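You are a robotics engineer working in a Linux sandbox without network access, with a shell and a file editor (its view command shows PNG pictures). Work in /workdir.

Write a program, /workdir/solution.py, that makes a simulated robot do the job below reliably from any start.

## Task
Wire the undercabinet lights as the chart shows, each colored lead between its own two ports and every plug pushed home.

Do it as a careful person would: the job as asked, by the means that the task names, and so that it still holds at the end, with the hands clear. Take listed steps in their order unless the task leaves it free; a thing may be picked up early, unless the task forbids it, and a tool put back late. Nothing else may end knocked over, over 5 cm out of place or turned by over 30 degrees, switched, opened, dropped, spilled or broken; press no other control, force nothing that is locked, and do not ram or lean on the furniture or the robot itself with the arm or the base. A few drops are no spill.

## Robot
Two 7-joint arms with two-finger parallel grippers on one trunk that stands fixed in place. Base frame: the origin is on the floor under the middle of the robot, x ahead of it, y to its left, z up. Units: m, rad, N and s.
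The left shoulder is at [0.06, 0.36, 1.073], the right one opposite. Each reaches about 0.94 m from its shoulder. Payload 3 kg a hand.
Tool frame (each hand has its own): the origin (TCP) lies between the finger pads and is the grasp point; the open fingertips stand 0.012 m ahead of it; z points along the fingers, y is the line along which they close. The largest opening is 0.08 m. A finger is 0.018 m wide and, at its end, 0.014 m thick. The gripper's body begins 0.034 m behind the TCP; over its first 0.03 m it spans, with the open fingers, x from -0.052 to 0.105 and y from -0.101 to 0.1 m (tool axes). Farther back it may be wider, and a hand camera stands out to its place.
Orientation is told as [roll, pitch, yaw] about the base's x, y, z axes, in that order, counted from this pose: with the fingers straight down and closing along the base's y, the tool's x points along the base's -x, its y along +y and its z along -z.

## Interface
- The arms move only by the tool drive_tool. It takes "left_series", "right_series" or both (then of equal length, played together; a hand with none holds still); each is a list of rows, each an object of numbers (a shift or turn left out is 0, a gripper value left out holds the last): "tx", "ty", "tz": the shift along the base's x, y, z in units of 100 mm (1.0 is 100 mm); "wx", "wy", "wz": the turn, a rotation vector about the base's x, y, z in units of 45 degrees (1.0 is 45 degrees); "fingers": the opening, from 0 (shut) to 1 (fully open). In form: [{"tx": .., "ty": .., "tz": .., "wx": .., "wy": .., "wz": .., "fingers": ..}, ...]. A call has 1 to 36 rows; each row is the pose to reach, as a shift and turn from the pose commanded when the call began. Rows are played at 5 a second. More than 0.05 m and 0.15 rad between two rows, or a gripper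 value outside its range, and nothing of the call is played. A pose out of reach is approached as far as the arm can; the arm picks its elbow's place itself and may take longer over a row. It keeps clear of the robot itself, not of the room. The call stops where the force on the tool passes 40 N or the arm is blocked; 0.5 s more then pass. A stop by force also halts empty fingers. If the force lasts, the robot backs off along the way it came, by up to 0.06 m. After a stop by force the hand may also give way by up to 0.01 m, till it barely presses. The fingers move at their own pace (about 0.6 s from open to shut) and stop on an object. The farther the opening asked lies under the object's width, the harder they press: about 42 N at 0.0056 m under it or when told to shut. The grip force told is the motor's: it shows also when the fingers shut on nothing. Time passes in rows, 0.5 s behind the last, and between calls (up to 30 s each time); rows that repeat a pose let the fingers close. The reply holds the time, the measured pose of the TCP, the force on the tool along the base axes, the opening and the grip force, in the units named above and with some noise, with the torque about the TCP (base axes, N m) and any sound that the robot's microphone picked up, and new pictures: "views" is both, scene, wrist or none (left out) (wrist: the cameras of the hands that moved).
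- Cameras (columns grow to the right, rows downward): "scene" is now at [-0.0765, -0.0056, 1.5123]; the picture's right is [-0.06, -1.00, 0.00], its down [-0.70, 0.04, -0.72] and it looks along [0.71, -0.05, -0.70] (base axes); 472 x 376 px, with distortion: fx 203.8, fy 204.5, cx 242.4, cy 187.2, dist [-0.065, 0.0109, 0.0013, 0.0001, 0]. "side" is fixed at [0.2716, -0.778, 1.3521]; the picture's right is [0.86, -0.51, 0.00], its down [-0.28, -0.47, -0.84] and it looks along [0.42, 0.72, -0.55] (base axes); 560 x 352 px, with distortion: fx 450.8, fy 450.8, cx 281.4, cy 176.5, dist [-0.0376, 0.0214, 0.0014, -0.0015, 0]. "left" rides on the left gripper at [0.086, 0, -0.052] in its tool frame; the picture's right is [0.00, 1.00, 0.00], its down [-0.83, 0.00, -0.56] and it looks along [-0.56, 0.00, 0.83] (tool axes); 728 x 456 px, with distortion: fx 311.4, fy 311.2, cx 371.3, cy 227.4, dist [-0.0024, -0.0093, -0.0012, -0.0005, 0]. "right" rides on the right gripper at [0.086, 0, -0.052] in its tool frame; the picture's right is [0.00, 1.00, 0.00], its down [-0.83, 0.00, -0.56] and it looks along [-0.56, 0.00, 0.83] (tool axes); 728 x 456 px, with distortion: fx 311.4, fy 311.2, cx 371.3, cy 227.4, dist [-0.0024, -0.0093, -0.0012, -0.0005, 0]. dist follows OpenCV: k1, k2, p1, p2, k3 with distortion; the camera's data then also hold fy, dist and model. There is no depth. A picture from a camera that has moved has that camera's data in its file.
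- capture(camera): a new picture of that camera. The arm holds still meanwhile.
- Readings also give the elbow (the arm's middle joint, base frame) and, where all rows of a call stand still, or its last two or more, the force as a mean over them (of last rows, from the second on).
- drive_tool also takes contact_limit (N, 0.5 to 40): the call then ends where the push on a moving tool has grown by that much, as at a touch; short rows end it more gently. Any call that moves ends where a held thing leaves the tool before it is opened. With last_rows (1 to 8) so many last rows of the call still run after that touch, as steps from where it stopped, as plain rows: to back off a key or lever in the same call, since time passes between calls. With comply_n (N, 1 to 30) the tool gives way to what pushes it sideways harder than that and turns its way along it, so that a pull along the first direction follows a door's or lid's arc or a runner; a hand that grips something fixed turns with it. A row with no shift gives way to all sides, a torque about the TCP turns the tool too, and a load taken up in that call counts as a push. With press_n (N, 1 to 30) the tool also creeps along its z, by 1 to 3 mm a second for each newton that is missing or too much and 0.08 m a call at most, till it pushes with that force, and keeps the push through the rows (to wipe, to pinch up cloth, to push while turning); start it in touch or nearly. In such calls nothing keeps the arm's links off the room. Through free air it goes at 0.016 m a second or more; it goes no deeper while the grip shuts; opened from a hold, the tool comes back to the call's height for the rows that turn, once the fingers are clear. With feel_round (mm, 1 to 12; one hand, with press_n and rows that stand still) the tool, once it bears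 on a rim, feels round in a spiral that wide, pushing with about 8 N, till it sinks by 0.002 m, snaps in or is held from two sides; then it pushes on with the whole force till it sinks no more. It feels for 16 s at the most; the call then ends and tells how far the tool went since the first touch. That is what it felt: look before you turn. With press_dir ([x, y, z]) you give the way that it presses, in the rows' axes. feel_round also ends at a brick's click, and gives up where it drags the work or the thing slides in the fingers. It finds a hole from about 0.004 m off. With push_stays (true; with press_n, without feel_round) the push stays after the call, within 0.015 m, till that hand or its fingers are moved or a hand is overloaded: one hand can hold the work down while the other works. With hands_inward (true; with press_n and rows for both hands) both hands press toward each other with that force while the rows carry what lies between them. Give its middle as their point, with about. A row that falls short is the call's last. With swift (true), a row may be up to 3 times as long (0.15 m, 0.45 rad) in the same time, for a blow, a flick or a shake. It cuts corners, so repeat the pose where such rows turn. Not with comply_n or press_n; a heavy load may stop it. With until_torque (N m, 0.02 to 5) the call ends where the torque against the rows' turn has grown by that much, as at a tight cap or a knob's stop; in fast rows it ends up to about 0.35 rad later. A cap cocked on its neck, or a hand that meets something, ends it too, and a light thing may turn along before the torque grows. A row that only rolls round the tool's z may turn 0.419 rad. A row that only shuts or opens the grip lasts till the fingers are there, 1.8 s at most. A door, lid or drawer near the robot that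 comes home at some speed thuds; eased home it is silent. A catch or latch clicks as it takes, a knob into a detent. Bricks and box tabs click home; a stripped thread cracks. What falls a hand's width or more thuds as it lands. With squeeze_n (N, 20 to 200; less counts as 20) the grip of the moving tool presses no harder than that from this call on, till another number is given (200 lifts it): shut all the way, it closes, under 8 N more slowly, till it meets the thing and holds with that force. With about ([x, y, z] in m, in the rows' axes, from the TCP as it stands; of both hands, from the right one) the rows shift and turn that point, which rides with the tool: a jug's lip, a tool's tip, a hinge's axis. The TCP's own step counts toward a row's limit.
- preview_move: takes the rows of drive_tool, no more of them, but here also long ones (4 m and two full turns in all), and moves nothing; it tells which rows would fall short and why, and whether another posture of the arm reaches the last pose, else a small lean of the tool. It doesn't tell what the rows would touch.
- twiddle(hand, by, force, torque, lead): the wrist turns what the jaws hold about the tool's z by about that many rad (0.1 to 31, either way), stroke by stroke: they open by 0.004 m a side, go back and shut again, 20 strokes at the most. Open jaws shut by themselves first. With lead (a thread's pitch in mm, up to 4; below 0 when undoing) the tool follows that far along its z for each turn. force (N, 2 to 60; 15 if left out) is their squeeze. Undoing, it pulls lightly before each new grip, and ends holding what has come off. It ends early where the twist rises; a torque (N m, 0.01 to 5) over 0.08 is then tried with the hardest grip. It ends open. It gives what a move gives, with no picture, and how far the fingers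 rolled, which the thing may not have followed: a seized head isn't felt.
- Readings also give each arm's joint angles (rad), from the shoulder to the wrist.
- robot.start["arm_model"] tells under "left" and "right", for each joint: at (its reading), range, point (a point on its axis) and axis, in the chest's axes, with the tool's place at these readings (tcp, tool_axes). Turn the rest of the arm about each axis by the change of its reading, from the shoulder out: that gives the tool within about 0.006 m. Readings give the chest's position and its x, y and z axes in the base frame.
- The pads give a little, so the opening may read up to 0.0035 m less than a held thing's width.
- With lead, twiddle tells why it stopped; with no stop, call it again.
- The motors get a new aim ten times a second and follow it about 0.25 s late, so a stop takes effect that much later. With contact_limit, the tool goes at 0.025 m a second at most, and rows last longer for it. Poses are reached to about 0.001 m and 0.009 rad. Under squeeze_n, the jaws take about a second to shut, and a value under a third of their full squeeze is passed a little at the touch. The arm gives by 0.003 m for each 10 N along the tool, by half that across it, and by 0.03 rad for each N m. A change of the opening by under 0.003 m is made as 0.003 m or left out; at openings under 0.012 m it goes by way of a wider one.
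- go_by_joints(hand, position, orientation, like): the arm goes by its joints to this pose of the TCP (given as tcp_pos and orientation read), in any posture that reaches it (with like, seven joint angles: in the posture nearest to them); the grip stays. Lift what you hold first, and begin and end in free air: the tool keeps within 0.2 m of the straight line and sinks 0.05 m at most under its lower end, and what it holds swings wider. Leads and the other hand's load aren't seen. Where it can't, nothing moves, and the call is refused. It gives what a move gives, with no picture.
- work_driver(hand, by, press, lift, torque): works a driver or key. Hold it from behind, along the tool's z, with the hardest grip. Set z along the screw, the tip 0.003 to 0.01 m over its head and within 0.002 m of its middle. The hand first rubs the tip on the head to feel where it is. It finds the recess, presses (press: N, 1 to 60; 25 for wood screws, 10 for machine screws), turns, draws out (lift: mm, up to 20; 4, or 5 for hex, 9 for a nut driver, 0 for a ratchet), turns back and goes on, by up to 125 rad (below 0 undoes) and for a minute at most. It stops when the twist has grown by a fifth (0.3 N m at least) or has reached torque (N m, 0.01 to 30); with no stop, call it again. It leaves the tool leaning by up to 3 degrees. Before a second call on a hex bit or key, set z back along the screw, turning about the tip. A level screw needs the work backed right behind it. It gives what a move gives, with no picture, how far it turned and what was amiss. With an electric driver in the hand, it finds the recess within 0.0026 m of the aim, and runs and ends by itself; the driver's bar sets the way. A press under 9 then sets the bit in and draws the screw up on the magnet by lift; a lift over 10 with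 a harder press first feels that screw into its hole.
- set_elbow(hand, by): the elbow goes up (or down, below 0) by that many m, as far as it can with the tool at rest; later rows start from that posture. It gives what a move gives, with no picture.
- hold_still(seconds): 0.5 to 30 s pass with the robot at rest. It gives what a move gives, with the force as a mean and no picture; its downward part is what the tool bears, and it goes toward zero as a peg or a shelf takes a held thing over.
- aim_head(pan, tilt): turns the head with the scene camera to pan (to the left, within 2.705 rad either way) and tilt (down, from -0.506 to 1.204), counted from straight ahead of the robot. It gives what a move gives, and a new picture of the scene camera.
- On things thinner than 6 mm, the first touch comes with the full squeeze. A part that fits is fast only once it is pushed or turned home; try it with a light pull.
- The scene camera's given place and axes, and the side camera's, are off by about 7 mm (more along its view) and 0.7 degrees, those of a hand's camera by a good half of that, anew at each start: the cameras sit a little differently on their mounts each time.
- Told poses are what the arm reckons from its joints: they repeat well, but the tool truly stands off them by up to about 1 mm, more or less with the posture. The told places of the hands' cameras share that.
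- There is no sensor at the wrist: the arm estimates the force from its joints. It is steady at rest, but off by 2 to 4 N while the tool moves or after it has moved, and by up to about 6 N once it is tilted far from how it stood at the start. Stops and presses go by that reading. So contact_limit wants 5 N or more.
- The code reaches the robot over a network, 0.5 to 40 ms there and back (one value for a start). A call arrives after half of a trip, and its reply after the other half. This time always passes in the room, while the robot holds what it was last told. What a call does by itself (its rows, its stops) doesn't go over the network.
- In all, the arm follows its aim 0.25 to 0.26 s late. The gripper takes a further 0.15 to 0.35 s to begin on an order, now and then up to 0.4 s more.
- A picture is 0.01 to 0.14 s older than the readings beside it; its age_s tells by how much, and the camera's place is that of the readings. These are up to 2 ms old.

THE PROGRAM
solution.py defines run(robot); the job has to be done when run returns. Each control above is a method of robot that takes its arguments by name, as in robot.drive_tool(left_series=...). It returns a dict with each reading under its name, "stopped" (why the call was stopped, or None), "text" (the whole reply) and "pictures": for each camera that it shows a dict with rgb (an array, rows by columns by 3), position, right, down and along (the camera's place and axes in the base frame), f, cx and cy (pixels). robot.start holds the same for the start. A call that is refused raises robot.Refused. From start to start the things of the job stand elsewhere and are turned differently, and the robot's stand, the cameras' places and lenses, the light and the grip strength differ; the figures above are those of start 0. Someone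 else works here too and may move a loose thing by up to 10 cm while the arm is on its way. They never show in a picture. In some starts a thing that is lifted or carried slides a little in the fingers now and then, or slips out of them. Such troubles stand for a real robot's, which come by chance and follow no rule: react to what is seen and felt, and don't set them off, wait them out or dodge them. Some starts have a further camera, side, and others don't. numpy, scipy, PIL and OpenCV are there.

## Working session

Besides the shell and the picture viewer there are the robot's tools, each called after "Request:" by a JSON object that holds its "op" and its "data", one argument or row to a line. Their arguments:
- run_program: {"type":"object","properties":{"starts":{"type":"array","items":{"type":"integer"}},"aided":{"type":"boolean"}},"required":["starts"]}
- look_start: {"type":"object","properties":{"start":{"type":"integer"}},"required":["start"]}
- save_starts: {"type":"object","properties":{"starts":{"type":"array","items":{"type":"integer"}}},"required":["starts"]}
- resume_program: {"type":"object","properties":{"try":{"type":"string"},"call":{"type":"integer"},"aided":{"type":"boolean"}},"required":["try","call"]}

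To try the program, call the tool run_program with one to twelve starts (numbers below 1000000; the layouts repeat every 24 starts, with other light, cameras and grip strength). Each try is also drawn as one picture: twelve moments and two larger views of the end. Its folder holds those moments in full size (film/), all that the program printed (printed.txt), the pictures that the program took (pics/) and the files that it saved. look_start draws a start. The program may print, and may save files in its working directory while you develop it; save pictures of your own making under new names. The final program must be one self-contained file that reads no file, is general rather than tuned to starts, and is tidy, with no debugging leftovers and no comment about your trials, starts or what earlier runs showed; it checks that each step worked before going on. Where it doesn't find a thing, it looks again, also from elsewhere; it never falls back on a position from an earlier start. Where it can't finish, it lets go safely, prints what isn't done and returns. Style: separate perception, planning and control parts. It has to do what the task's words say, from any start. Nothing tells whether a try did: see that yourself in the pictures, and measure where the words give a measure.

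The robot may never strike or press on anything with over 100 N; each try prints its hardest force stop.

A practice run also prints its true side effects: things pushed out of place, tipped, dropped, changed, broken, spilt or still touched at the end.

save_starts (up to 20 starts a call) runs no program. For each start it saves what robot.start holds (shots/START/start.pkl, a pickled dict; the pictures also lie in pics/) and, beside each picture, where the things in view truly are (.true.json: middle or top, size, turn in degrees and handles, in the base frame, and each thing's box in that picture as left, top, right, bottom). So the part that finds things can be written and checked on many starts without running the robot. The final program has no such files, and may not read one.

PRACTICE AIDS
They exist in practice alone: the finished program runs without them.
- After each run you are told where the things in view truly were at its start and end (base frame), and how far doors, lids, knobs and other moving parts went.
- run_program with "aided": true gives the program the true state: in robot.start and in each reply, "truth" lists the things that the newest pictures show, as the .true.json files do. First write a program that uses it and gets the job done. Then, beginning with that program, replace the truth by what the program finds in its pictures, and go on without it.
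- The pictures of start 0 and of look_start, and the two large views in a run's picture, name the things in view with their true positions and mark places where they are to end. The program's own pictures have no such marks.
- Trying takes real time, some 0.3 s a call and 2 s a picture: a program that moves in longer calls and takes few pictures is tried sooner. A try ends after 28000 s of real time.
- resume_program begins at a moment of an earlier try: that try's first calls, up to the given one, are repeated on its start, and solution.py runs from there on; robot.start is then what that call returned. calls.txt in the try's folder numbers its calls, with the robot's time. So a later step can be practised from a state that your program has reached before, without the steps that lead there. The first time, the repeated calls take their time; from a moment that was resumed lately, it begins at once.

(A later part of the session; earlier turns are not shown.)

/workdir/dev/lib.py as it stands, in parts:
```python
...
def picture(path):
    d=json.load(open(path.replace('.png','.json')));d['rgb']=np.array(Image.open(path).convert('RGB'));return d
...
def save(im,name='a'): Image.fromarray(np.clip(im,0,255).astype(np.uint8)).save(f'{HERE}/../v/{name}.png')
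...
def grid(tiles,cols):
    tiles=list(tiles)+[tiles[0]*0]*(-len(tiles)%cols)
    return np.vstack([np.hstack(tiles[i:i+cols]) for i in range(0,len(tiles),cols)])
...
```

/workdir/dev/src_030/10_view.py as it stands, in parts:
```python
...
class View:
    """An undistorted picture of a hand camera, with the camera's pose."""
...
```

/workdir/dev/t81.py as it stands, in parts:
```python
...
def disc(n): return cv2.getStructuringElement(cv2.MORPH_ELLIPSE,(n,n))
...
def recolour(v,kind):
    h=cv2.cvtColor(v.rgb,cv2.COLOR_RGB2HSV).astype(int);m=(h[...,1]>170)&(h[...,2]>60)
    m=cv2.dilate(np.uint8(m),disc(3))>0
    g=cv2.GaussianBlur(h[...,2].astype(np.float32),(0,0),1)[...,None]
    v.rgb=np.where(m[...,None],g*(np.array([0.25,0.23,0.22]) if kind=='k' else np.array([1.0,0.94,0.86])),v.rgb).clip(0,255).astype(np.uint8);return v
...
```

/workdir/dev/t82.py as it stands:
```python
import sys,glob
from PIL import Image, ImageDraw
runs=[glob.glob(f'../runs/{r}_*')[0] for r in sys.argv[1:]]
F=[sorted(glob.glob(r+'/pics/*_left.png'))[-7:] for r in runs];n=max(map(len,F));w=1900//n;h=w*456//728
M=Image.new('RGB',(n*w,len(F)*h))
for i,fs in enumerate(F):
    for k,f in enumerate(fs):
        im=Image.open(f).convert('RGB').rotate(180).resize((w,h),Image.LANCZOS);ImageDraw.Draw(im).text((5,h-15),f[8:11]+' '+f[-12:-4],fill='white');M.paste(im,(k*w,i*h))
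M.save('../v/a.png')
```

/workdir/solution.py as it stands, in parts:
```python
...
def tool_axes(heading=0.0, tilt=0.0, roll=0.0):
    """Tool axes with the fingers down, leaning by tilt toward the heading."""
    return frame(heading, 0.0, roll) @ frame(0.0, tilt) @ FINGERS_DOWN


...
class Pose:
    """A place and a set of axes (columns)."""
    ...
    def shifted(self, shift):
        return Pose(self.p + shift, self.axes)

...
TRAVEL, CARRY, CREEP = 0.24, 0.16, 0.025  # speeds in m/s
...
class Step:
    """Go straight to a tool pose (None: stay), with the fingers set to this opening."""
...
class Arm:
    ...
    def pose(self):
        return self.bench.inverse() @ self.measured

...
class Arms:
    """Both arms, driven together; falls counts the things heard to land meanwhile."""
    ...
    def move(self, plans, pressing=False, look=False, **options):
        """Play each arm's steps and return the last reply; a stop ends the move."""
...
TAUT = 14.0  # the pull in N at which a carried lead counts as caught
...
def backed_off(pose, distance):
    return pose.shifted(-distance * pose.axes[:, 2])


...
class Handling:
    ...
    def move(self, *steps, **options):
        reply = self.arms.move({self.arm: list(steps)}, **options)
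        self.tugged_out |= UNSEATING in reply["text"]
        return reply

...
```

View /workdir/v/a.png

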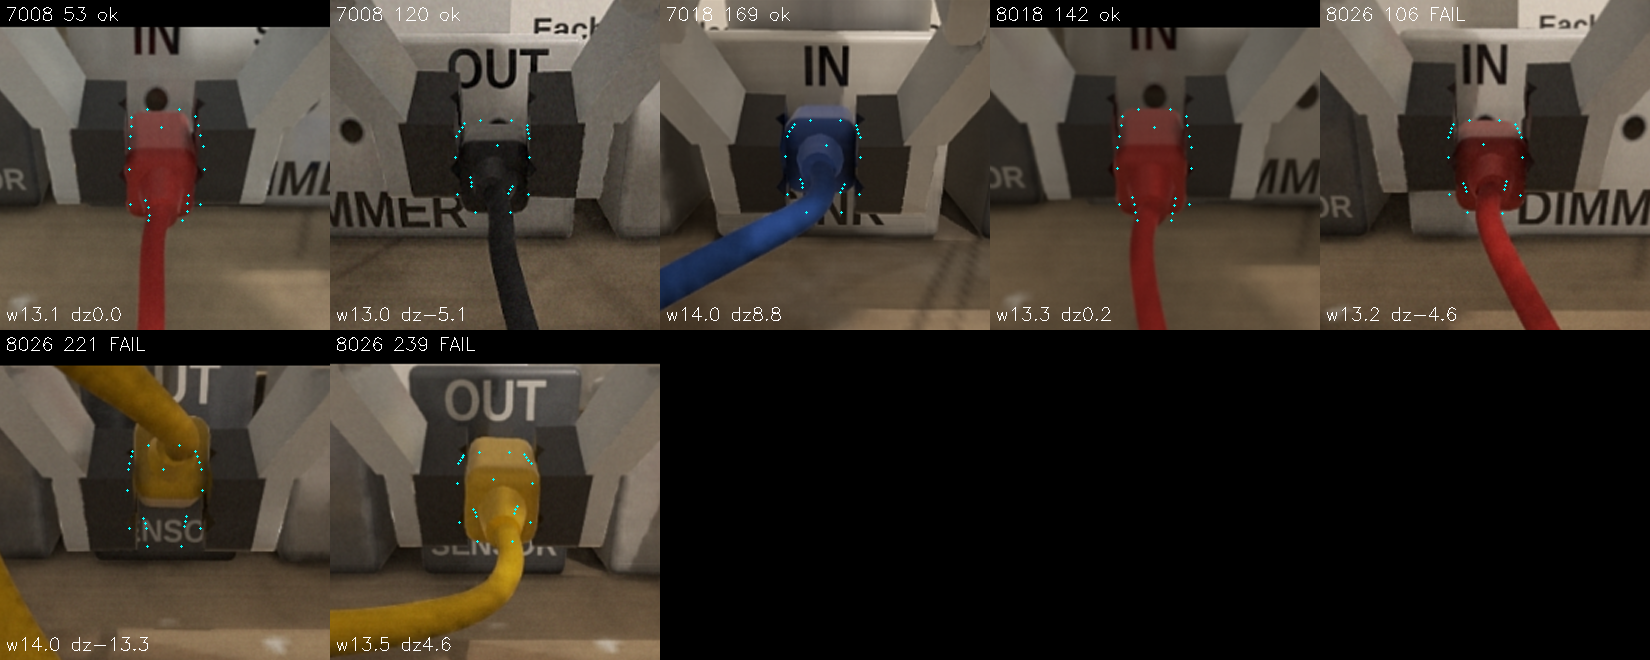

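```bash
cd /workdir/dev; for r in 7008 7018; do grep -B7 thud ../runs/029_start$r/log.txt | cut -c1-170; echo; done; ls ../runs/030_start8018/pics | grep right.png | sed -n '18,32p' | tr '\n' ' '; sed -n '60,115p' ../runs/030_start8018/calls.txt | awk '{printf "%s:%s%s ", $1,$2,($4=="capture"?"C":"")}'; grep -c . ../runs/030_start8018/calls.txt; python - <<'E'
import glob
for f in sorted(glob.glob('../runs/030_start8018/pics/*.png'))[24:70]: print(f[-13:-4].replace('/',''),end=' ')
E
cat > x1.py <<'E'

def run(robot):
    arms=Arms(robot)
    for a in arms: a.bench=Pose(np.array([0.80,0.0,0.74]),np.eye(3))
    arm=min(arms,key=lambda a:a.pose.p[2]);start=arm.pose
    def go(*steps,**o):
        r=arms.move({arm:list(steps)},look=True,**o)
        print(r['stopped'],'thud' in r['text'],arm.pose.p.round(3),arm.opening,end=' | ')
    print(arm.side,start.p.round(3),arm.opening,end=' | ')
    go(Step(backed_off(start,0.012),CARRY),Step(backed_off(start,0.03),CREEP,0.08),contact_limit=TAUT)
    go(Step(backed_off(start,0.12-start.p[2]),CARRY),contact_limit=TAUT)
    go(Step(Pose(start.p*(0,1,0)+(-0.08,0,0.21),tool_axes(0,np.radians(-15)))),Step())
E
cat src/*.py x1.py > ../solution.py
```

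```text
  #176 drive_tool t 407.9 [('l', 21)]  ([0.6505, 0.0813, 0.7891], [-2.0, 3.0, 0.0], 0.0171)  
  #177 drive_tool t 410.0 [('l', 8)] {'contact_limit': 10.0} ([0.6528, 0.0745, 0.7544], [-1.0, 3.0, 4.0], 0.0171)  
  #178 drive_tool t 410.9 [('l', 1)]  ([0.6528, 0.0745, 0.7543], [-0.0, 3.0, 4.0], 0.0022)  
  #179 drive_tool t 418.7 [('l', 14)] {'contact_limit': 14.0} ([0.5808, 0.11, 0.7678], [-1.0, -1.0, 0.0], 0.0021)  
  #180 drive_tool t 419.8 [('l', 3)] {'contact_limit': 8.0} ([0.5812, 0.1103, 0.7555], [-1.0, 1.0, 2.0], 0.0021)  
  #181 drive_tool t 420.9 [('l', 2)]  ([0.5813, 0.1104, 0.7555], [-1.0, 1.0, 2.0], 0.0242)  
  #182 drive_tool t 425.6 [('l', 4)] {'contact_limit': 14.0} ([0.5999, 0.1226, 0.8581], [-1.0, 1.0, -2.0], 0.0242)  
  #183 drive_tool t 429.9 [('l', 19), ('r', 19)] {'views': 'wrist'}  ['heard: thud']

  #154 drive_tool t 336.4 [('l', 3)]  ([0.6799, 0.2144, 0.789], [-1.0, 0.0, 2.0], 0.021)  
  #155 drive_tool t 338.3 [('l', 7)] {'contact_limit': 10.0} ([0.6788, 0.2097, 0.7536], [-0.0, 1.0, 2.0], 0.021)  
  #156 drive_tool t 339.4 [('l', 1)]  ([0.6793, 0.2095, 0.7541], [-1.0, 1.0, 2.0], 0.0024)  
  #157 drive_tool t 349.6 [('l', 9)] {'contact_limit': 14.0} ([0.6895, 0.0637, 0.7668], [-0.0, 2.0, 2.0], 0.0024)  
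  #158 drive_tool t 350.8 [('l', 3)] {'contact_limit': 8.0} ([0.6894, 0.0636, 0.7549], [-0.0, 1.0, 2.0], 0.0024)  
  #159 drive_tool t 351.9 [('l', 2)]  ([0.6895, 0.0637, 0.755], [-0.0, 1.0, 2.0], 0.0234)  
  #160 drive_tool t 356.6 [('l', 4)] {'contact_limit': 14.0} ([0.6958, 0.0753, 0.86], [-2.0, 0.0, -0.0], 0.0234)  
  #161 drive_tool t 361.1 [('l', 16), ('r', 16)] {'views': 'wrist'}  ['heard: thud']

060_right.png 063_right.png 069_right.png 075_right.png 076_right.png 079_right.png 088_right.png 090_right.png 092_right.png 099_right.png 104_right.png 106_right.png 108_right.png 118_right.png 119_right.png 60:130.7 61:130.8C 62:131.9 63:134.0 64:135.1 65:142.2 66:143.4 67:144.6 68:148.9 69:151.1 70:152.6 71:156.2 72:156.3C 73:157.2 74:159.1 75:160.4 76:171.9 77:172.0C 78:174.2 79:175.9 80:177.2 81:180.9 82:183.0 83:184.5 84:188.7 85:188.7C 86:189.8 87:191.8 88:192.7 89:202.4 90:203.5 91:204.9 92:209.1 93:211.2 94:212.7 95:215.7 96:215.8C 97:217.4 98:219.4 99:220.5 100:222.0 101:225.7 102:227.8 103:229.2 104:233.7 105:233.7C 106:234.6 107:236.8 108:237.9 109:247.2 110:247.2C 111:249.2 112:250.5 113:251.8 114:255.5 115:258.2 243
031_right 038_right 044_left 044_right 046_left 046_right 048_right 059_left 059_right 060_left 060_right 063_right 069_right 075_left 075_right 076_left 076_right 079_right 088_left 088_right 090_left 090_right 092_right 099_right 104_left 104_right 106_left 106_right 108_right 118_left 118_right 119_left 119_right 122_right 128_left 128_right 130_left 130_right 132_right 138_right 143_left 143_right 144_left 144_right 147_right 152_right 
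```

Request:
{"op": "resume_program", "data": {
  "try": "037_start7018",
  "call": 159
}}

```text
start 7018: the program ran to its end; ended at 365 s after 3 calls; force stops 0; side effects: ul blue lead is still touched; picture: runs/038_start7018/film.png
truly, at the start (base frame, m): yellow lead middle [0.641, 0.447, 0.743]; yellow plug middle [0.733, 0.411, 0.747], turned -128.0 degrees; yellow plug middle [0.699, 0.367, 0.747], turned -128.0 degrees; red lead middle [0.675, 0.164, 0.743]; red plug middle [0.746, 0.233, 0.747], turned -62.0 degrees; red plug middle [0.772, 0.184, 0.747], turned -62.0 degrees; blue lead middle [0.621, 0.079, 0.744]; blue plug middle [0.694, 0.151, 0.748], turned -59.0 degrees; blue plug middle [0.715, 0.099, 0.747], turned -61.0 degrees; black lead middle [0.622, 0.008, 0.745]; black plug middle [0.721, -0.008, 0.747], turned -114.0 degrees; black plug middle [0.696, -0.056, 0.747], turned -115.0 degrees; white lead middle [0.613, -0.127, 0.743]; white plug middle [0.71, -0.115, 0.747], turned -97.0 degrees; white plug middle [0.704, -0.17, 0.747], turned -102.0 degrees; green lead middle [0.572, -0.221, 0.743]
truly, at the end (base frame, m): yellow lead middle [0.63, 0.353, 0.744]; yellow plug middle [0.732, 0.398, 0.747], turned -79.0 degrees; yellow plug middle [0.716, 0.292, 0.747], turned -107.0 degrees; red lead middle [0.695, 0.299, 0.756]; red plug middle [0.786, 0.375, 0.775], turned -90.0 degrees; red plug middle [0.786, 0.24, 0.775], turned -90.0 degrees; blue lead middle [0.73, 0.007, 0.88]; blue plug middle [0.731, 0.053, 0.862], turned -11.0 degrees; blue plug middle [0.785, -0.048, 0.775], turned -92.0 degrees; black lead middle [0.732, 0.057, 0.827]; black plug middle [0.785, 0.149, 0.775], turned -89.0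 degrees; black plug middle [0.786, -0.004, 0.775], turned -90.0 degrees; white lead middle [0.692, -0.174, 0.757]; white plug middle [0.786, -0.139, 0.775], turned -90.0 degrees; white plug middle [0.786, -0.214, 0.775], turned -90.0 degrees; green lead middle [0.703, -0.2, 0.763]
left [-0.112  0.066  0.015] 0.0238 | None False [-0.11   0.07   0.045] 0.0794 | stopped in row 3 (left hand): the force on the tool changed by as much as was asked; the commanded pose now lies on the row's line, as far along as the tool got False [-0.101  0.081  0.114] 0.0791 | None False [-0.083  0.066  0.211] 0.0801 |
```

Request:
{"op": "resume_program", "data": {
  "try": "037_start7008",
  "call": 173
}}

```text
start 7008: the program ran to its end; ended at 415 s after 3 calls; force stops 2, the hardest at 44 N; side effects: ul yellow lead is still touched; picture: runs/039_start7008/film.png
truly, at the start (base frame, m): yellow lead middle [0.532, 0.249, 0.74]; yellow plug middle [0.628, 0.227, 0.747], turned -119.0 degrees; yellow plug middle [0.601, 0.179, 0.747], turned -119.0 degrees; red lead middle [0.562, 0.1, 0.742]; red plug middle [0.658, 0.126, 0.747], turned -91.0 degrees; red plug middle [0.657, 0.07, 0.747], turned -91.0 degrees; blue lead middle [0.663, -0.023, 0.743]; blue plug middle [0.752, 0.021, 0.747], turned -80.0 degrees; blue plug middle [0.762, -0.034, 0.747], turned -80.0 degrees; black lead middle [0.659, -0.168, 0.743]; black plug middle [0.743, -0.116, 0.747], turned -74.0 degrees; black plug middle [0.758, -0.17, 0.747], turned -74.0 degrees; white lead middle [0.688, -0.334, 0.743]; white plug middle [0.75, -0.252, 0.747], turned -58.0 degrees; white plug middle [0.779, -0.299, 0.747], turned -58.0 degrees; green lead middle [0.534, -0.31, 0.741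]
truly, at the end (base frame, m): yellow lead middle [0.701, 0.071, 0.862]; yellow plug middle [0.786, 0.045, 0.775], turned -90.0 degrees; yellow plug middle [0.758, 0.123, 0.937], turned -102.0 degrees; red lead middle [0.694, 0.157, 0.757]; red plug middle [0.786, 0.225, 0.775], turned -90.0 degrees; red plug middle [0.786, 0.09, 0.775], turned -90.0 degrees; blue lead middle [0.693, -0.138, 0.757]; blue plug middle [0.786, -0.078, 0.775], turned -90.0 degrees; blue plug middle [0.786, -0.199, 0.775], turned -90.0 degrees; black lead middle [0.695, -0.079, 0.759]; black plug middle [0.786, 0.0, 0.776], turned -90.0 degrees; black plug middle [0.786, -0.154, 0.775], turned -90.0 degrees; white lead middle [0.688, -0.334, 0.743]; white plug middle [0.75, -0.252, 0.747], turned -58.0 degrees; white plug middle [0.779, -0.299, 0.747], turned -58.0 degrees; green lead middle [0.646, -0.435, 0.751]
left [-0.117  0.077  0.027] 0.024 | None False [-0.117  0.076  0.057] 0.0798 | None False [-0.117  0.076  0.12 ] 0.0798 | None False [-0.08   0.077  0.21 ] 0.0798 |
```

Request:
{"op": "resume_program", "data": {
  "try": "029_start7008",
  "call": 181
}}

```text
start 7008: the program ran to its end; ended at 431 s after 3 calls; force stops 2, the hardest at 52 N; side effects: none; picture: runs/040_start7008/film.png
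truly, at the start (base frame, m): yellow lead middle [0.532, 0.249, 0.74]; yellow plug middle [0.628, 0.227, 0.747], turned -119.0 degrees; yellow plug middle [0.601, 0.179, 0.747], turned -119.0 degrees; red lead middle [0.562, 0.1, 0.742]; red plug middle [0.658, 0.126, 0.747], turned -91.0 degrees; red plug middle [0.657, 0.07, 0.747], turned -91.0 degrees; blue lead middle [0.663, -0.023, 0.743]; blue plug middle [0.752, 0.021, 0.747], turned -80.0 degrees; blue plug middle [0.762, -0.034, 0.747], turned -80.0 degrees; black lead middle [0.659, -0.168, 0.743]; black plug middle [0.743, -0.116, 0.747], turned -74.0 degrees; black plug middle [0.758, -0.17, 0.747], turned -74.0 degrees; white lead middle [0.688, -0.334, 0.743]; white plug middle [0.75, -0.252, 0.747], turned -58.0 degrees; white plug middle [0.779, -0.299, 0.747], turned -58.0 degrees; green lead middle [0.534, -0.31, 0.741]
truly, at the end (base frame, m): yellow lead middle [0.686, 0.034, 0.755]; yellow plug middle [0.786, 0.045, 0.775], turned -90.0 degrees; yellow plug middle [0.674, 0.109, 0.75], turned 10.0 degrees; red lead middle [0.695, 0.154, 0.756]; red plug middle [0.786, 0.225, 0.775], turned -90.0 degrees; red plug middle [0.786, 0.09, 0.775], turned -90.0 degrees; blue lead middle [0.693, -0.138, 0.757]; blue plug middle [0.786, -0.078, 0.775], turned -90.0 degrees; blue plug middle [0.786, -0.199, 0.775], turned -90.0 degrees; black lead middle [0.695, -0.079, 0.759]; black plug middle [0.786, 0.0, 0.776], turned -90.0 degrees; black plug middle [0.786, -0.154, 0.775], turned -90.0 degrees; white lead middle [0.688, -0.334, 0.743]; white plug middle [0.75, -0.252, 0.747], turned -58.0 degrees; white plug middle [0.779, -0.299, 0.747], turned -58.0 degrees; green lead middle [0.685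, -0.475, 0.751]
left [-0.219  0.11   0.015] 0.0242 | None False [-0.214  0.113  0.045] 0.08 | None False [-0.201  0.122  0.118] 0.08 | None False [-0.08   0.109  0.21 ] 0.08 |
```

Request:
{"op": "resume_program", "data": {
  "try": "030_start8018",
  "call": 91
}}

```text
start 8018: the program ran to its end; ended at 212 s after 3 calls; force stops 0; side effects: none; picture: runs/041_start8018/film.png
truly, at the start (base frame, m): yellow lead middle [0.606, 0.381, 0.743]; yellow plug middle [0.703, 0.395, 0.747], turned -98.0 degrees; yellow plug middle [0.695, 0.339, 0.747], turned -98.0 degrees; red lead middle [0.65, 0.297, 0.743]; red plug middle [0.753, 0.286, 0.747], turned -126.0 degrees; red plug middle [0.721, 0.241, 0.747], turned -126.0 degrees; blue lead middle [0.55, 0.104, 0.742]; blue plug middle [0.646, 0.131, 0.747], turned -91.0 degrees; blue plug middle [0.645, 0.075, 0.747], turned -91.0 degrees; black lead middle [0.624, -0.024, 0.743]; black plug middle [0.707, 0.03, 0.747], turned -73.0 degrees; black plug middle [0.723, -0.024, 0.747], turned -73.0 degrees; white lead middle [0.585, -0.122, 0.743]; white plug middle [0.679, -0.091, 0.747], turned -89.0 degrees; white plug middle [0.681, -0.147, 0.747], turned -89.0 degrees; green lead middle [0.575, -0.28, 0.743]
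truly, at the end (base frame, m): yellow lead middle [0.606, 0.381, 0.743]; yellow plug middle [0.703, 0.395, 0.747], turned -98.0 degrees; yellow plug middle [0.695, 0.339, 0.747], turned -98.0 degrees; red lead middle [0.65, 0.297, 0.743]; red plug middle [0.753, 0.286, 0.747], turned -126.0 degrees; red plug middle [0.721, 0.241, 0.747], turned -126.0 degrees; blue lead middle [0.55, 0.104, 0.742]; blue plug middle [0.646, 0.131, 0.747], turned -91.0 degrees; blue plug middle [0.645, 0.075, 0.747], turned -91.0 degrees; black lead middle [0.624, -0.022, 0.743]; black plug middle [0.707, 0.03, 0.747], turned -73.0 degrees; black plug middle [0.724, -0.024, 0.747], turned -74.0 degrees; white lead middle [0.692, -0.104, 0.766]; white plug middle [0.786, -0.139, 0.775], turned -90.0 degrees; white plug middle [0.661, -0.187, 0.748], turned -25.0 degrees; green lead middle [0.705, -0.199, 0.757]
right [-0.095 -0.083  0.029] 0.0236 | None False [-0.099 -0.078  0.059] 0.0795 | None False [-0.106 -0.068  0.117] 0.0795 | None False [-0.08  -0.083  0.209] 0.0795 |
```

Request:
{"op": "resume_program", "data": {
  "try": "030_start8026",
  "call": 200
}}

```text
start 8026: the program ran to its end; ended at 448 s after 3 calls; force stops 0; side effects: ul yellow lead is still touched; picture: runs/042_start8026/film.png
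truly, at the start (base frame, m): yellow lead middle [0.641, 0.447, 0.743]; yellow plug middle [0.733, 0.411, 0.747], turned -128.0 degrees; yellow plug middle [0.699, 0.367, 0.747], turned -128.0 degrees; red lead middle [0.675, 0.164, 0.743]; red plug middle [0.746, 0.233, 0.747], turned -62.0 degrees; red plug middle [0.772, 0.184, 0.747], turned -62.0 degrees; blue lead middle [0.621, 0.079, 0.744]; blue plug middle [0.694, 0.151, 0.748], turned -59.0 degrees; blue plug middle [0.715, 0.099, 0.747], turned -61.0 degrees; black lead middle [0.622, 0.008, 0.745]; black plug middle [0.721, -0.008, 0.747], turned -114.0 degrees; black plug middle [0.696, -0.056, 0.747], turned -115.0 degrees; white lead middle [0.613, -0.127, 0.743]; white plug middle [0.71, -0.115, 0.747], turned -97.0 degrees; white plug middle [0.704, -0.17, 0.747], turned -102.0 degrees; green lead middle [0.572, -0.221, 0.743]
truly, at the end (base frame, m): yellow lead middle [0.73, 0.28, 0.881]; yellow plug middle [0.752, 0.312, 0.889], turned -136.0 degrees; yellow plug middle [0.785, 0.196, 0.776], turned -94.0 degrees; red lead middle [0.72, 0.305, 0.816]; red plug middle [0.786, 0.375, 0.775], turned -90.0 degrees; red plug middle [0.786, 0.24, 0.775], turned -90.0 degrees; blue lead middle [0.691, 0.057, 0.757]; blue plug middle [0.74, 0.191, 0.75], turned -25.0 degrees; blue plug middle [0.785, -0.048, 0.775], turned -93.0 degrees; black lead middle [0.695, 0.069, 0.761]; black plug middle [0.786, 0.149, 0.775], turned -89.0 degrees; black plug middle [0.786, -0.004, 0.775], turned -91.0 degrees; white lead middle [0.692, -0.175, 0.757]; white plug middle [0.786, -0.139, 0.775], turned -90.0 degrees; white plug middle [0.786, -0.214, 0.775], turned -90.0 degrees; green lead middle [0.703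, -0.199, 0.763]
left [-0.17   0.276  0.05 ] 0.0238 | None False [-0.17   0.276  0.079] 0.0797 | None False [-0.17   0.276  0.12 ] 0.0797 | None False [-0.08   0.274  0.208] 0.0791 |
```

Request:
{"op": "resume_program", "data": {
  "try": "030_start8026",
  "call": 247
}}

```text
start 8026: the program ran to its end; ended at 568 s after 3 calls; force stops 0; side effects: ul blue lead is still touched; picture: runs/043_start8026/film.png
truly, at the start (base frame, m): yellow lead middle [0.641, 0.447, 0.743]; yellow plug middle [0.733, 0.411, 0.747], turned -128.0 degrees; yellow plug middle [0.699, 0.367, 0.747], turned -128.0 degrees; red lead middle [0.675, 0.164, 0.743]; red plug middle [0.746, 0.233, 0.747], turned -62.0 degrees; red plug middle [0.772, 0.184, 0.747], turned -62.0 degrees; blue lead middle [0.621, 0.079, 0.744]; blue plug middle [0.694, 0.151, 0.748], turned -59.0 degrees; blue plug middle [0.715, 0.099, 0.747], turned -61.0 degrees; black lead middle [0.622, 0.008, 0.745]; black plug middle [0.721, -0.008, 0.747], turned -114.0 degrees; black plug middle [0.696, -0.056, 0.747], turned -115.0 degrees; white lead middle [0.613, -0.127, 0.743]; white plug middle [0.71, -0.115, 0.747], turned -97.0 degrees; white plug middle [0.704, -0.17, 0.747], turned -102.0 degrees; green lead middle [0.572, -0.221, 0.743]
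truly, at the end (base frame, m): yellow lead middle [0.657, 0.363, 0.762]; yellow plug middle [0.66, 0.32, 0.748], turned 4.0 degrees; yellow plug middle [0.591, 0.31, 0.751], turned -162.0 degrees; red lead middle [0.693, 0.311, 0.76]; red plug middle [0.786, 0.375, 0.775], turned -90.0 degrees; red plug middle [0.786, 0.24, 0.775], turned -91.0 degrees; blue lead middle [0.708, 0.021, 0.87]; blue plug middle [0.735, 0.056, 0.906], turned -35.0 degrees; blue plug middle [0.785, -0.048, 0.775], turned -93.0 degrees; black lead middle [0.694, 0.064, 0.777]; black plug middle [0.785, 0.149, 0.775], turned -88.0 degrees; black plug middle [0.786, -0.004, 0.775], turned -91.0 degrees; white lead middle [0.692, -0.175, 0.757]; white plug middle [0.786, -0.139, 0.775], turned -90.0 degrees; white plug middle [0.786, -0.214, 0.775], turned -90.0 degrees; green lead middle [0.703, -0.199, 0.763]
left [-0.23   0.006  0.021] 0.024 | None False [-0.233  0.006  0.051] 0.0797 | None False [-0.239  0.006  0.119] 0.0794 | None False [-0.08   0.006  0.21 ] 0.0797 |
```

Request:
{"op": "resume_program", "data": {
  "try": "030_start8026",
  "call": 263
}}

```text
start 8026: the program ran to its end; ended at 601 s after 3 calls; force stops 4, the hardest at 49 N; side effects: none; picture: runs/044_start8026/film.png
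truly, at the start (base frame, m): yellow lead middle [0.641, 0.447, 0.743]; yellow plug middle [0.733, 0.411, 0.747], turned -128.0 degrees; yellow plug middle [0.699, 0.367, 0.747], turned -128.0 degrees; red lead middle [0.675, 0.164, 0.743]; red plug middle [0.746, 0.233, 0.747], turned -62.0 degrees; red plug middle [0.772, 0.184, 0.747], turned -62.0 degrees; blue lead middle [0.621, 0.079, 0.744]; blue plug middle [0.694, 0.151, 0.748], turned -59.0 degrees; blue plug middle [0.715, 0.099, 0.747], turned -61.0 degrees; black lead middle [0.622, 0.008, 0.745]; black plug middle [0.721, -0.008, 0.747], turned -114.0 degrees; black plug middle [0.696, -0.056, 0.747], turned -115.0 degrees; white lead middle [0.613, -0.127, 0.743]; white plug middle [0.71, -0.115, 0.747], turned -97.0 degrees; white plug middle [0.704, -0.17, 0.747], turned -102.0 degrees; green lead middle [0.572, -0.221, 0.743]
truly, at the end (base frame, m): yellow lead middle [0.624, 0.384, 0.765]; yellow plug middle [0.593, 0.342, 0.747], turned -11.0 degrees; yellow plug middle [0.593, 0.308, 0.75], turned -78.0 degrees; red lead middle [0.692, 0.312, 0.765]; red plug middle [0.786, 0.375, 0.775], turned -90.0 degrees; red plug middle [0.786, 0.24, 0.775], turned -91.0 degrees; blue lead middle [0.706, 0.111, 0.766]; blue plug middle [0.715, 0.184, 0.747], turned -130.0 degrees; blue plug middle [0.715, -0.026, 0.75], turned -117.0 degrees; black lead middle [0.695, 0.064, 0.762]; black plug middle [0.785, 0.149, 0.775], turned -88.0 degrees; black plug middle [0.786, -0.004, 0.775], turned -91.0 degrees; white lead middle [0.692, -0.175, 0.757]; white plug middle [0.786, -0.139, 0.775], turned -90.0 degrees; white plug middle [0.786, -0.214, 0.775], turned -90.0 degrees; green lead middle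 [0.703, -0.199, 0.763]
left [-0.207  0.409  0.015] 0.0235 | None False [-0.209  0.403  0.045] 0.0799 | None False [-0.212  0.388  0.118] 0.0799 | None False [-0.081  0.41   0.21 ] 0.0799 |
```

```bash
cd /workdir/dev; cat > x1.py <<'E'

def run(robot):
    arms=Arms(robot)
    for a in arms: a.bench=Pose(np.array([0.80,0.0,0.74]),np.eye(3))
    arm=min(arms,key=lambda a:a.pose.p[2]);start=arm.pose
    def go(*steps,**o):
        r=arms.move({arm:list(steps)},**o)
        print('stop' if r['stopped'] else '','thud' if 'thud' in r['text'] else '',arm.opening,end='|')
    def pair():
        for o in (0.08,0.024): go(Step(opening=o),Step(),look=True)
    go(Step(backed_off(start,0.012),CARRY),Step(backed_off(start,0.11-start.p[2]),CARRY,0.08),contact_limit=TAUT)
    pair()
    for s in (1,-1):
        low=Pose(np.array([-0.14,start.p[1],0.085]),tool_axes(roll=s*np.pi/4))
        go(Step(low,CARRY,0.08),Step(low.shifted((0,0.05*s,0.06)),CARRY))
        pair()
E
cat src/*.py x1.py > ../solution.py
```

```text
(no output)
```

Request:
{"op": "resume_program", "data": {
  "try": "037_start7018",
  "call": 159
}}

```text
start 7018: the program ran to its end; ended at 376 s after 9 calls; force stops 0; side effects: none; picture: runs/045_start7018/film.png
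truly, at the start (base frame, m): yellow lead middle [0.641, 0.447, 0.743]; yellow plug middle [0.733, 0.411, 0.747], turned -128.0 degrees; yellow plug middle [0.699, 0.367, 0.747], turned -128.0 degrees; red lead middle [0.675, 0.164, 0.743]; red plug middle [0.746, 0.233, 0.747], turned -62.0 degrees; red plug middle [0.772, 0.184, 0.747], turned -62.0 degrees; blue lead middle [0.621, 0.079, 0.744]; blue plug middle [0.694, 0.151, 0.748], turned -59.0 degrees; blue plug middle [0.715, 0.099, 0.747], turned -61.0 degrees; black lead middle [0.622, 0.008, 0.745]; black plug middle [0.721, -0.008, 0.747], turned -114.0 degrees; black plug middle [0.696, -0.056, 0.747], turned -115.0 degrees; white lead middle [0.613, -0.127, 0.743]; white plug middle [0.71, -0.115, 0.747], turned -97.0 degrees; white plug middle [0.704, -0.17, 0.747], turned -102.0 degrees; green lead middle [0.572, -0.221, 0.743]
truly, at the end (base frame, m): yellow lead middle [0.63, 0.353, 0.744]; yellow plug middle [0.732, 0.398, 0.747], turned -79.0 degrees; yellow plug middle [0.716, 0.292, 0.747], turned -107.0 degrees; red lead middle [0.695, 0.299, 0.756]; red plug middle [0.786, 0.375, 0.775], turned -90.0 degrees; red plug middle [0.786, 0.24, 0.775], turned -90.0 degrees; blue lead middle [0.694, 0.047, 0.757]; blue plug middle [0.767, 0.141, 0.749], turned -53.0 degrees; blue plug middle [0.786, -0.049, 0.775], turned -91.0 degrees; black lead middle [0.695, 0.069, 0.759]; black plug middle [0.785, 0.149, 0.776], turned -88.0 degrees; black plug middle [0.786, -0.004, 0.775], turned -91.0 degrees; white lead middle [0.692, -0.174, 0.757]; white plug middle [0.786, -0.139, 0.775], turned -90.0 degrees; white plug middle [0.786, -0.214, 0.775], turned -90.0 degrees; green lead middle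 [0.703, -0.2, 0.763]
  0.0788|  0.0788|  0.0238|  0.0798|  0.0798|  0.0241|  0.0801|  0.0801|  0.0241|
```

Request:
{"op": "resume_program", "data": {
  "try": "037_start7008",
  "call": 173
}}

```text
start 7008: the program ran to its end; ended at 426 s after 9 calls; force stops 2, the hardest at 44 N; side effects: none; picture: runs/046_start7008/film.png
truly, at the start (base frame, m): yellow lead middle [0.532, 0.249, 0.74]; yellow plug middle [0.628, 0.227, 0.747], turned -119.0 degrees; yellow plug middle [0.601, 0.179, 0.747], turned -119.0 degrees; red lead middle [0.562, 0.1, 0.742]; red plug middle [0.658, 0.126, 0.747], turned -91.0 degrees; red plug middle [0.657, 0.07, 0.747], turned -91.0 degrees; blue lead middle [0.663, -0.023, 0.743]; blue plug middle [0.752, 0.021, 0.747], turned -80.0 degrees; blue plug middle [0.762, -0.034, 0.747], turned -80.0 degrees; black lead middle [0.659, -0.168, 0.743]; black plug middle [0.743, -0.116, 0.747], turned -74.0 degrees; black plug middle [0.758, -0.17, 0.747], turned -74.0 degrees; white lead middle [0.688, -0.334, 0.743]; white plug middle [0.75, -0.252, 0.747], turned -58.0 degrees; white plug middle [0.779, -0.299, 0.747], turned -58.0 degrees; green lead middle [0.534, -0.31, 0.741]
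truly, at the end (base frame, m): yellow lead middle [0.682, 0.047, 0.757]; yellow plug middle [0.786, 0.045, 0.775], turned -90.0 degrees; yellow plug middle [0.75, 0.021, 0.752], turned -122.0 degrees; red lead middle [0.694, 0.157, 0.757]; red plug middle [0.786, 0.225, 0.775], turned -90.0 degrees; red plug middle [0.786, 0.09, 0.775], turned -90.0 degrees; blue lead middle [0.693, -0.138, 0.757]; blue plug middle [0.786, -0.078, 0.775], turned -90.0 degrees; blue plug middle [0.786, -0.199, 0.775], turned -90.0 degrees; black lead middle [0.695, -0.079, 0.759]; black plug middle [0.786, 0.0, 0.775], turned -90.0 degrees; black plug middle [0.786, -0.154, 0.775], turned -90.0 degrees; white lead middle [0.688, -0.334, 0.743]; white plug middle [0.75, -0.252, 0.747], turned -58.0 degrees; white plug middle [0.779, -0.299, 0.747], turned -58.0 degrees; green lead middle [0.646, -0.435, 0.751]
  0.0798|  0.0798|  0.0235|  0.08|  0.08|  0.0235|  0.0795|  0.0795|  0.0242|
```

Request:
{"op": "resume_program", "data": {
  "try": "030_start8026",
  "call": 200
}}

```text
start 8026: the program ran to its end; ended at 458 s after 9 calls; force stops 0; side effects: none; picture: runs/047_start8026/film.png
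truly, at the start (base frame, m): yellow lead middle [0.641, 0.447, 0.743]; yellow plug middle [0.733, 0.411, 0.747], turned -128.0 degrees; yellow plug middle [0.699, 0.367, 0.747], turned -128.0 degrees; red lead middle [0.675, 0.164, 0.743]; red plug middle [0.746, 0.233, 0.747], turned -62.0 degrees; red plug middle [0.772, 0.184, 0.747], turned -62.0 degrees; blue lead middle [0.621, 0.079, 0.744]; blue plug middle [0.694, 0.151, 0.748], turned -59.0 degrees; blue plug middle [0.715, 0.099, 0.747], turned -61.0 degrees; black lead middle [0.622, 0.008, 0.745]; black plug middle [0.721, -0.008, 0.747], turned -114.0 degrees; black plug middle [0.696, -0.056, 0.747], turned -115.0 degrees; white lead middle [0.613, -0.127, 0.743]; white plug middle [0.71, -0.115, 0.747], turned -97.0 degrees; white plug middle [0.704, -0.17, 0.747], turned -102.0 degrees; green lead middle [0.572, -0.221, 0.743]
truly, at the end (base frame, m): yellow lead middle [0.666, 0.286, 0.765]; yellow plug middle [0.689, 0.329, 0.753], turned -101.0 degrees; yellow plug middle [0.784, 0.196, 0.775], turned -93.0 degrees; red lead middle [0.693, 0.308, 0.759]; red plug middle [0.786, 0.375, 0.775], turned -90.0 degrees; red plug middle [0.786, 0.24, 0.775], turned -90.0 degrees; blue lead middle [0.691, 0.057, 0.757]; blue plug middle [0.74, 0.191, 0.75], turned -25.0 degrees; blue plug middle [0.785, -0.048, 0.775], turned -93.0 degrees; black lead middle [0.695, 0.069, 0.761]; black plug middle [0.786, 0.149, 0.775], turned -89.0 degrees; black plug middle [0.786, -0.004, 0.775], turned -91.0 degrees; white lead middle [0.692, -0.175, 0.757]; white plug middle [0.786, -0.139, 0.775], turned -90.0 degrees; white plug middle [0.786, -0.214, 0.775], turned -90.0 degrees; green lead middle [0.703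, -0.199, 0.763]
  0.0797|  0.0797|  0.0238|  0.0748|  0.0751|  0.023|  0.0799|  0.0799|  0.024|
```

Request:
{"op": "resume_program", "data": {
  "try": "030_start8026",
  "call": 247
}}

```text
start 8026: the program ran to its end; ended at 578 s after 9 calls; force stops 0; side effects: ul blue lead is still touched; picture: runs/048_start8026/film.png
truly, at the start (base frame, m): yellow lead middle [0.641, 0.447, 0.743]; yellow plug middle [0.733, 0.411, 0.747], turned -128.0 degrees; yellow plug middle [0.699, 0.367, 0.747], turned -128.0 degrees; red lead middle [0.675, 0.164, 0.743]; red plug middle [0.746, 0.233, 0.747], turned -62.0 degrees; red plug middle [0.772, 0.184, 0.747], turned -62.0 degrees; blue lead middle [0.621, 0.079, 0.744]; blue plug middle [0.694, 0.151, 0.748], turned -59.0 degrees; blue plug middle [0.715, 0.099, 0.747], turned -61.0 degrees; black lead middle [0.622, 0.008, 0.745]; black plug middle [0.721, -0.008, 0.747], turned -114.0 degrees; black plug middle [0.696, -0.056, 0.747], turned -115.0 degrees; white lead middle [0.613, -0.127, 0.743]; white plug middle [0.71, -0.115, 0.747], turned -97.0 degrees; white plug middle [0.704, -0.17, 0.747], turned -102.0 degrees; green lead middle [0.572, -0.221, 0.743]
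truly, at the end (base frame, m): yellow lead middle [0.657, 0.363, 0.762]; yellow plug middle [0.66, 0.32, 0.748], turned 4.0 degrees; red lead middle [0.693, 0.311, 0.76]; red plug middle [0.786, 0.375, 0.775], turned -90.0 degrees; red plug middle [0.786, 0.24, 0.775], turned -91.0 degrees; blue lead middle [0.665, -0.05, 0.816]; blue plug middle [0.658, -0.029, 0.809], turned -27.0 degrees; blue plug middle [0.785, -0.048, 0.775], turned -92.0 degrees; black lead middle [0.694, 0.064, 0.776]; black plug middle [0.785, 0.149, 0.775], turned -88.0 degrees; black plug middle [0.786, -0.004, 0.775], turned -91.0 degrees; white lead middle [0.692, -0.175, 0.757]; white plug middle [0.786, -0.139, 0.775], turned -90.0 degrees; white plug middle [0.786, -0.214, 0.775], turned -90.0 degrees; green lead middle [0.703, -0.199, 0.763]; green plug middle [0.786, -0.094, 0.775], turned -90.0 degrees
  0.0794|  0.0797|  0.024|  0.0799|  0.0799|  0.024|  0.0797|  0.0797|  0.0246|
```

```bash
cd /workdir/dev; sed -i 's/\[-7:\]/[-6:]/' t82.py; python t82.py 045 046 047 048
```

```text
(no output)
```

View /workdir/v/a.png

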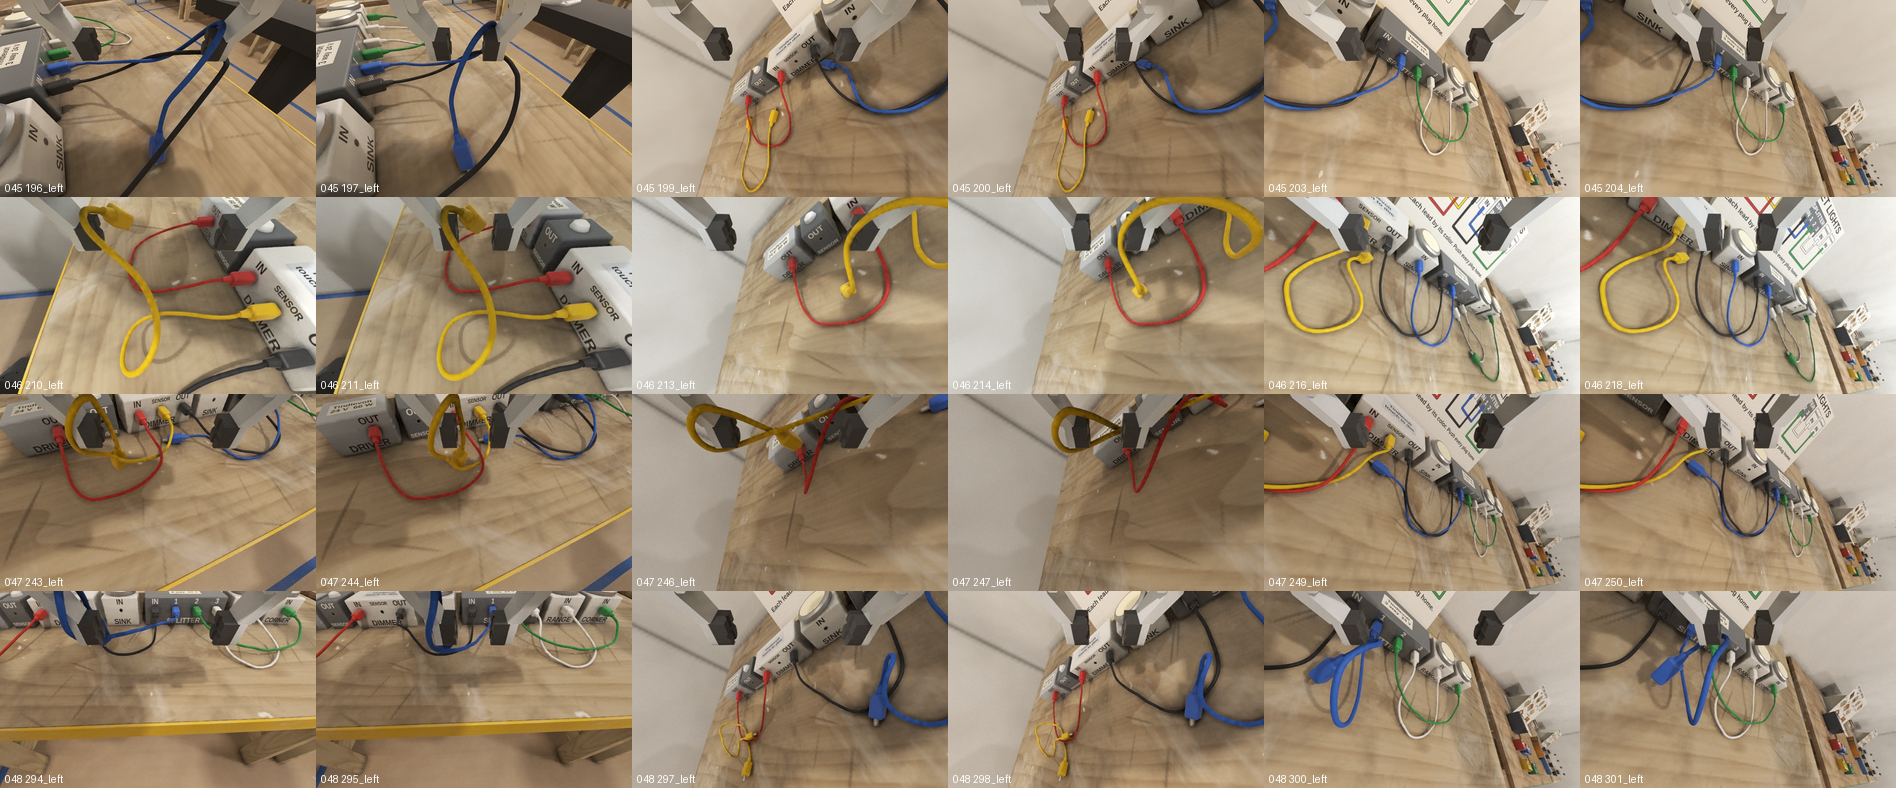

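```bash
cd /workdir/dev; cat > t84.py <<'E'
from t81 import *
def sc(wide,narrow,thr=0.3):
    now,before=(cv2.GaussianBlur(np.log(v.rgb.astype(np.float32)+20.0),(0,0),1.0) for v in (wide,narrow))
    ch=np.maximum(now-cv2.dilate(before,disc(5)),cv2.erode(before,disc(5))-now).max(-1)
    clear=wide.clear*narrow.clear
    free=cv2.erode(clear,disc(15))>0.5
    m=cv2.erode(ch*free,disc(5))
    return m
if __name__=='__main__':
    T=[]
    for r in ('045','046','047','048'):
        fs=sorted(glob.glob(f'../runs/{r}_*/pics/*_left.png'))[-6:]
        for k in (0,2,4):
            L=lambda:(View(picture(fs[k]),0.08),View(picture(fs[k+1]),0.024))
            a,b=L();m=sc(a,b);print(r,k,[(int((m>t).sum())) for t in (0.2,0.3,0.4)],[int((sc(*[recolour(v,c) for v in L()])>0.3).sum()) for c in 'kw'])
            im=a.rgb.copy();im[m>0.3]=(255,0,255);im[cv2.erode(a.clear*b.clear,disc(15))<0.5]//=2;T.append(cv2.resize(im[::-1,::-1],None,fx=0.6,fy=0.6))
    save(grid(T,3))
E
python t84.py
```

```text
045 0 [18440, 13814, 11432] [13750, 13646]
045 2 [539, 128, 0] [128, 128]
045 4 [1017, 223, 18] [223, 223]
046 0 [9953, 8578, 7585] [8587, 4245]
046 2 [6095, 4875, 3984] [5576, 3608]
046 4 [1367, 12, 0] [12, 15]
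047 0 [3836, 2492, 1838] [3315, 1208]
047 2 [5363, 3259, 2540] [3630, 1823]
047 4 [1403, 173, 0] [173, 173]
048 0 [424, 278, 189] [212, 194]
048 2 [449, 45, 0] [45, 45]
048 4 [10960, 8787, 7606] [8770, 5441]
```

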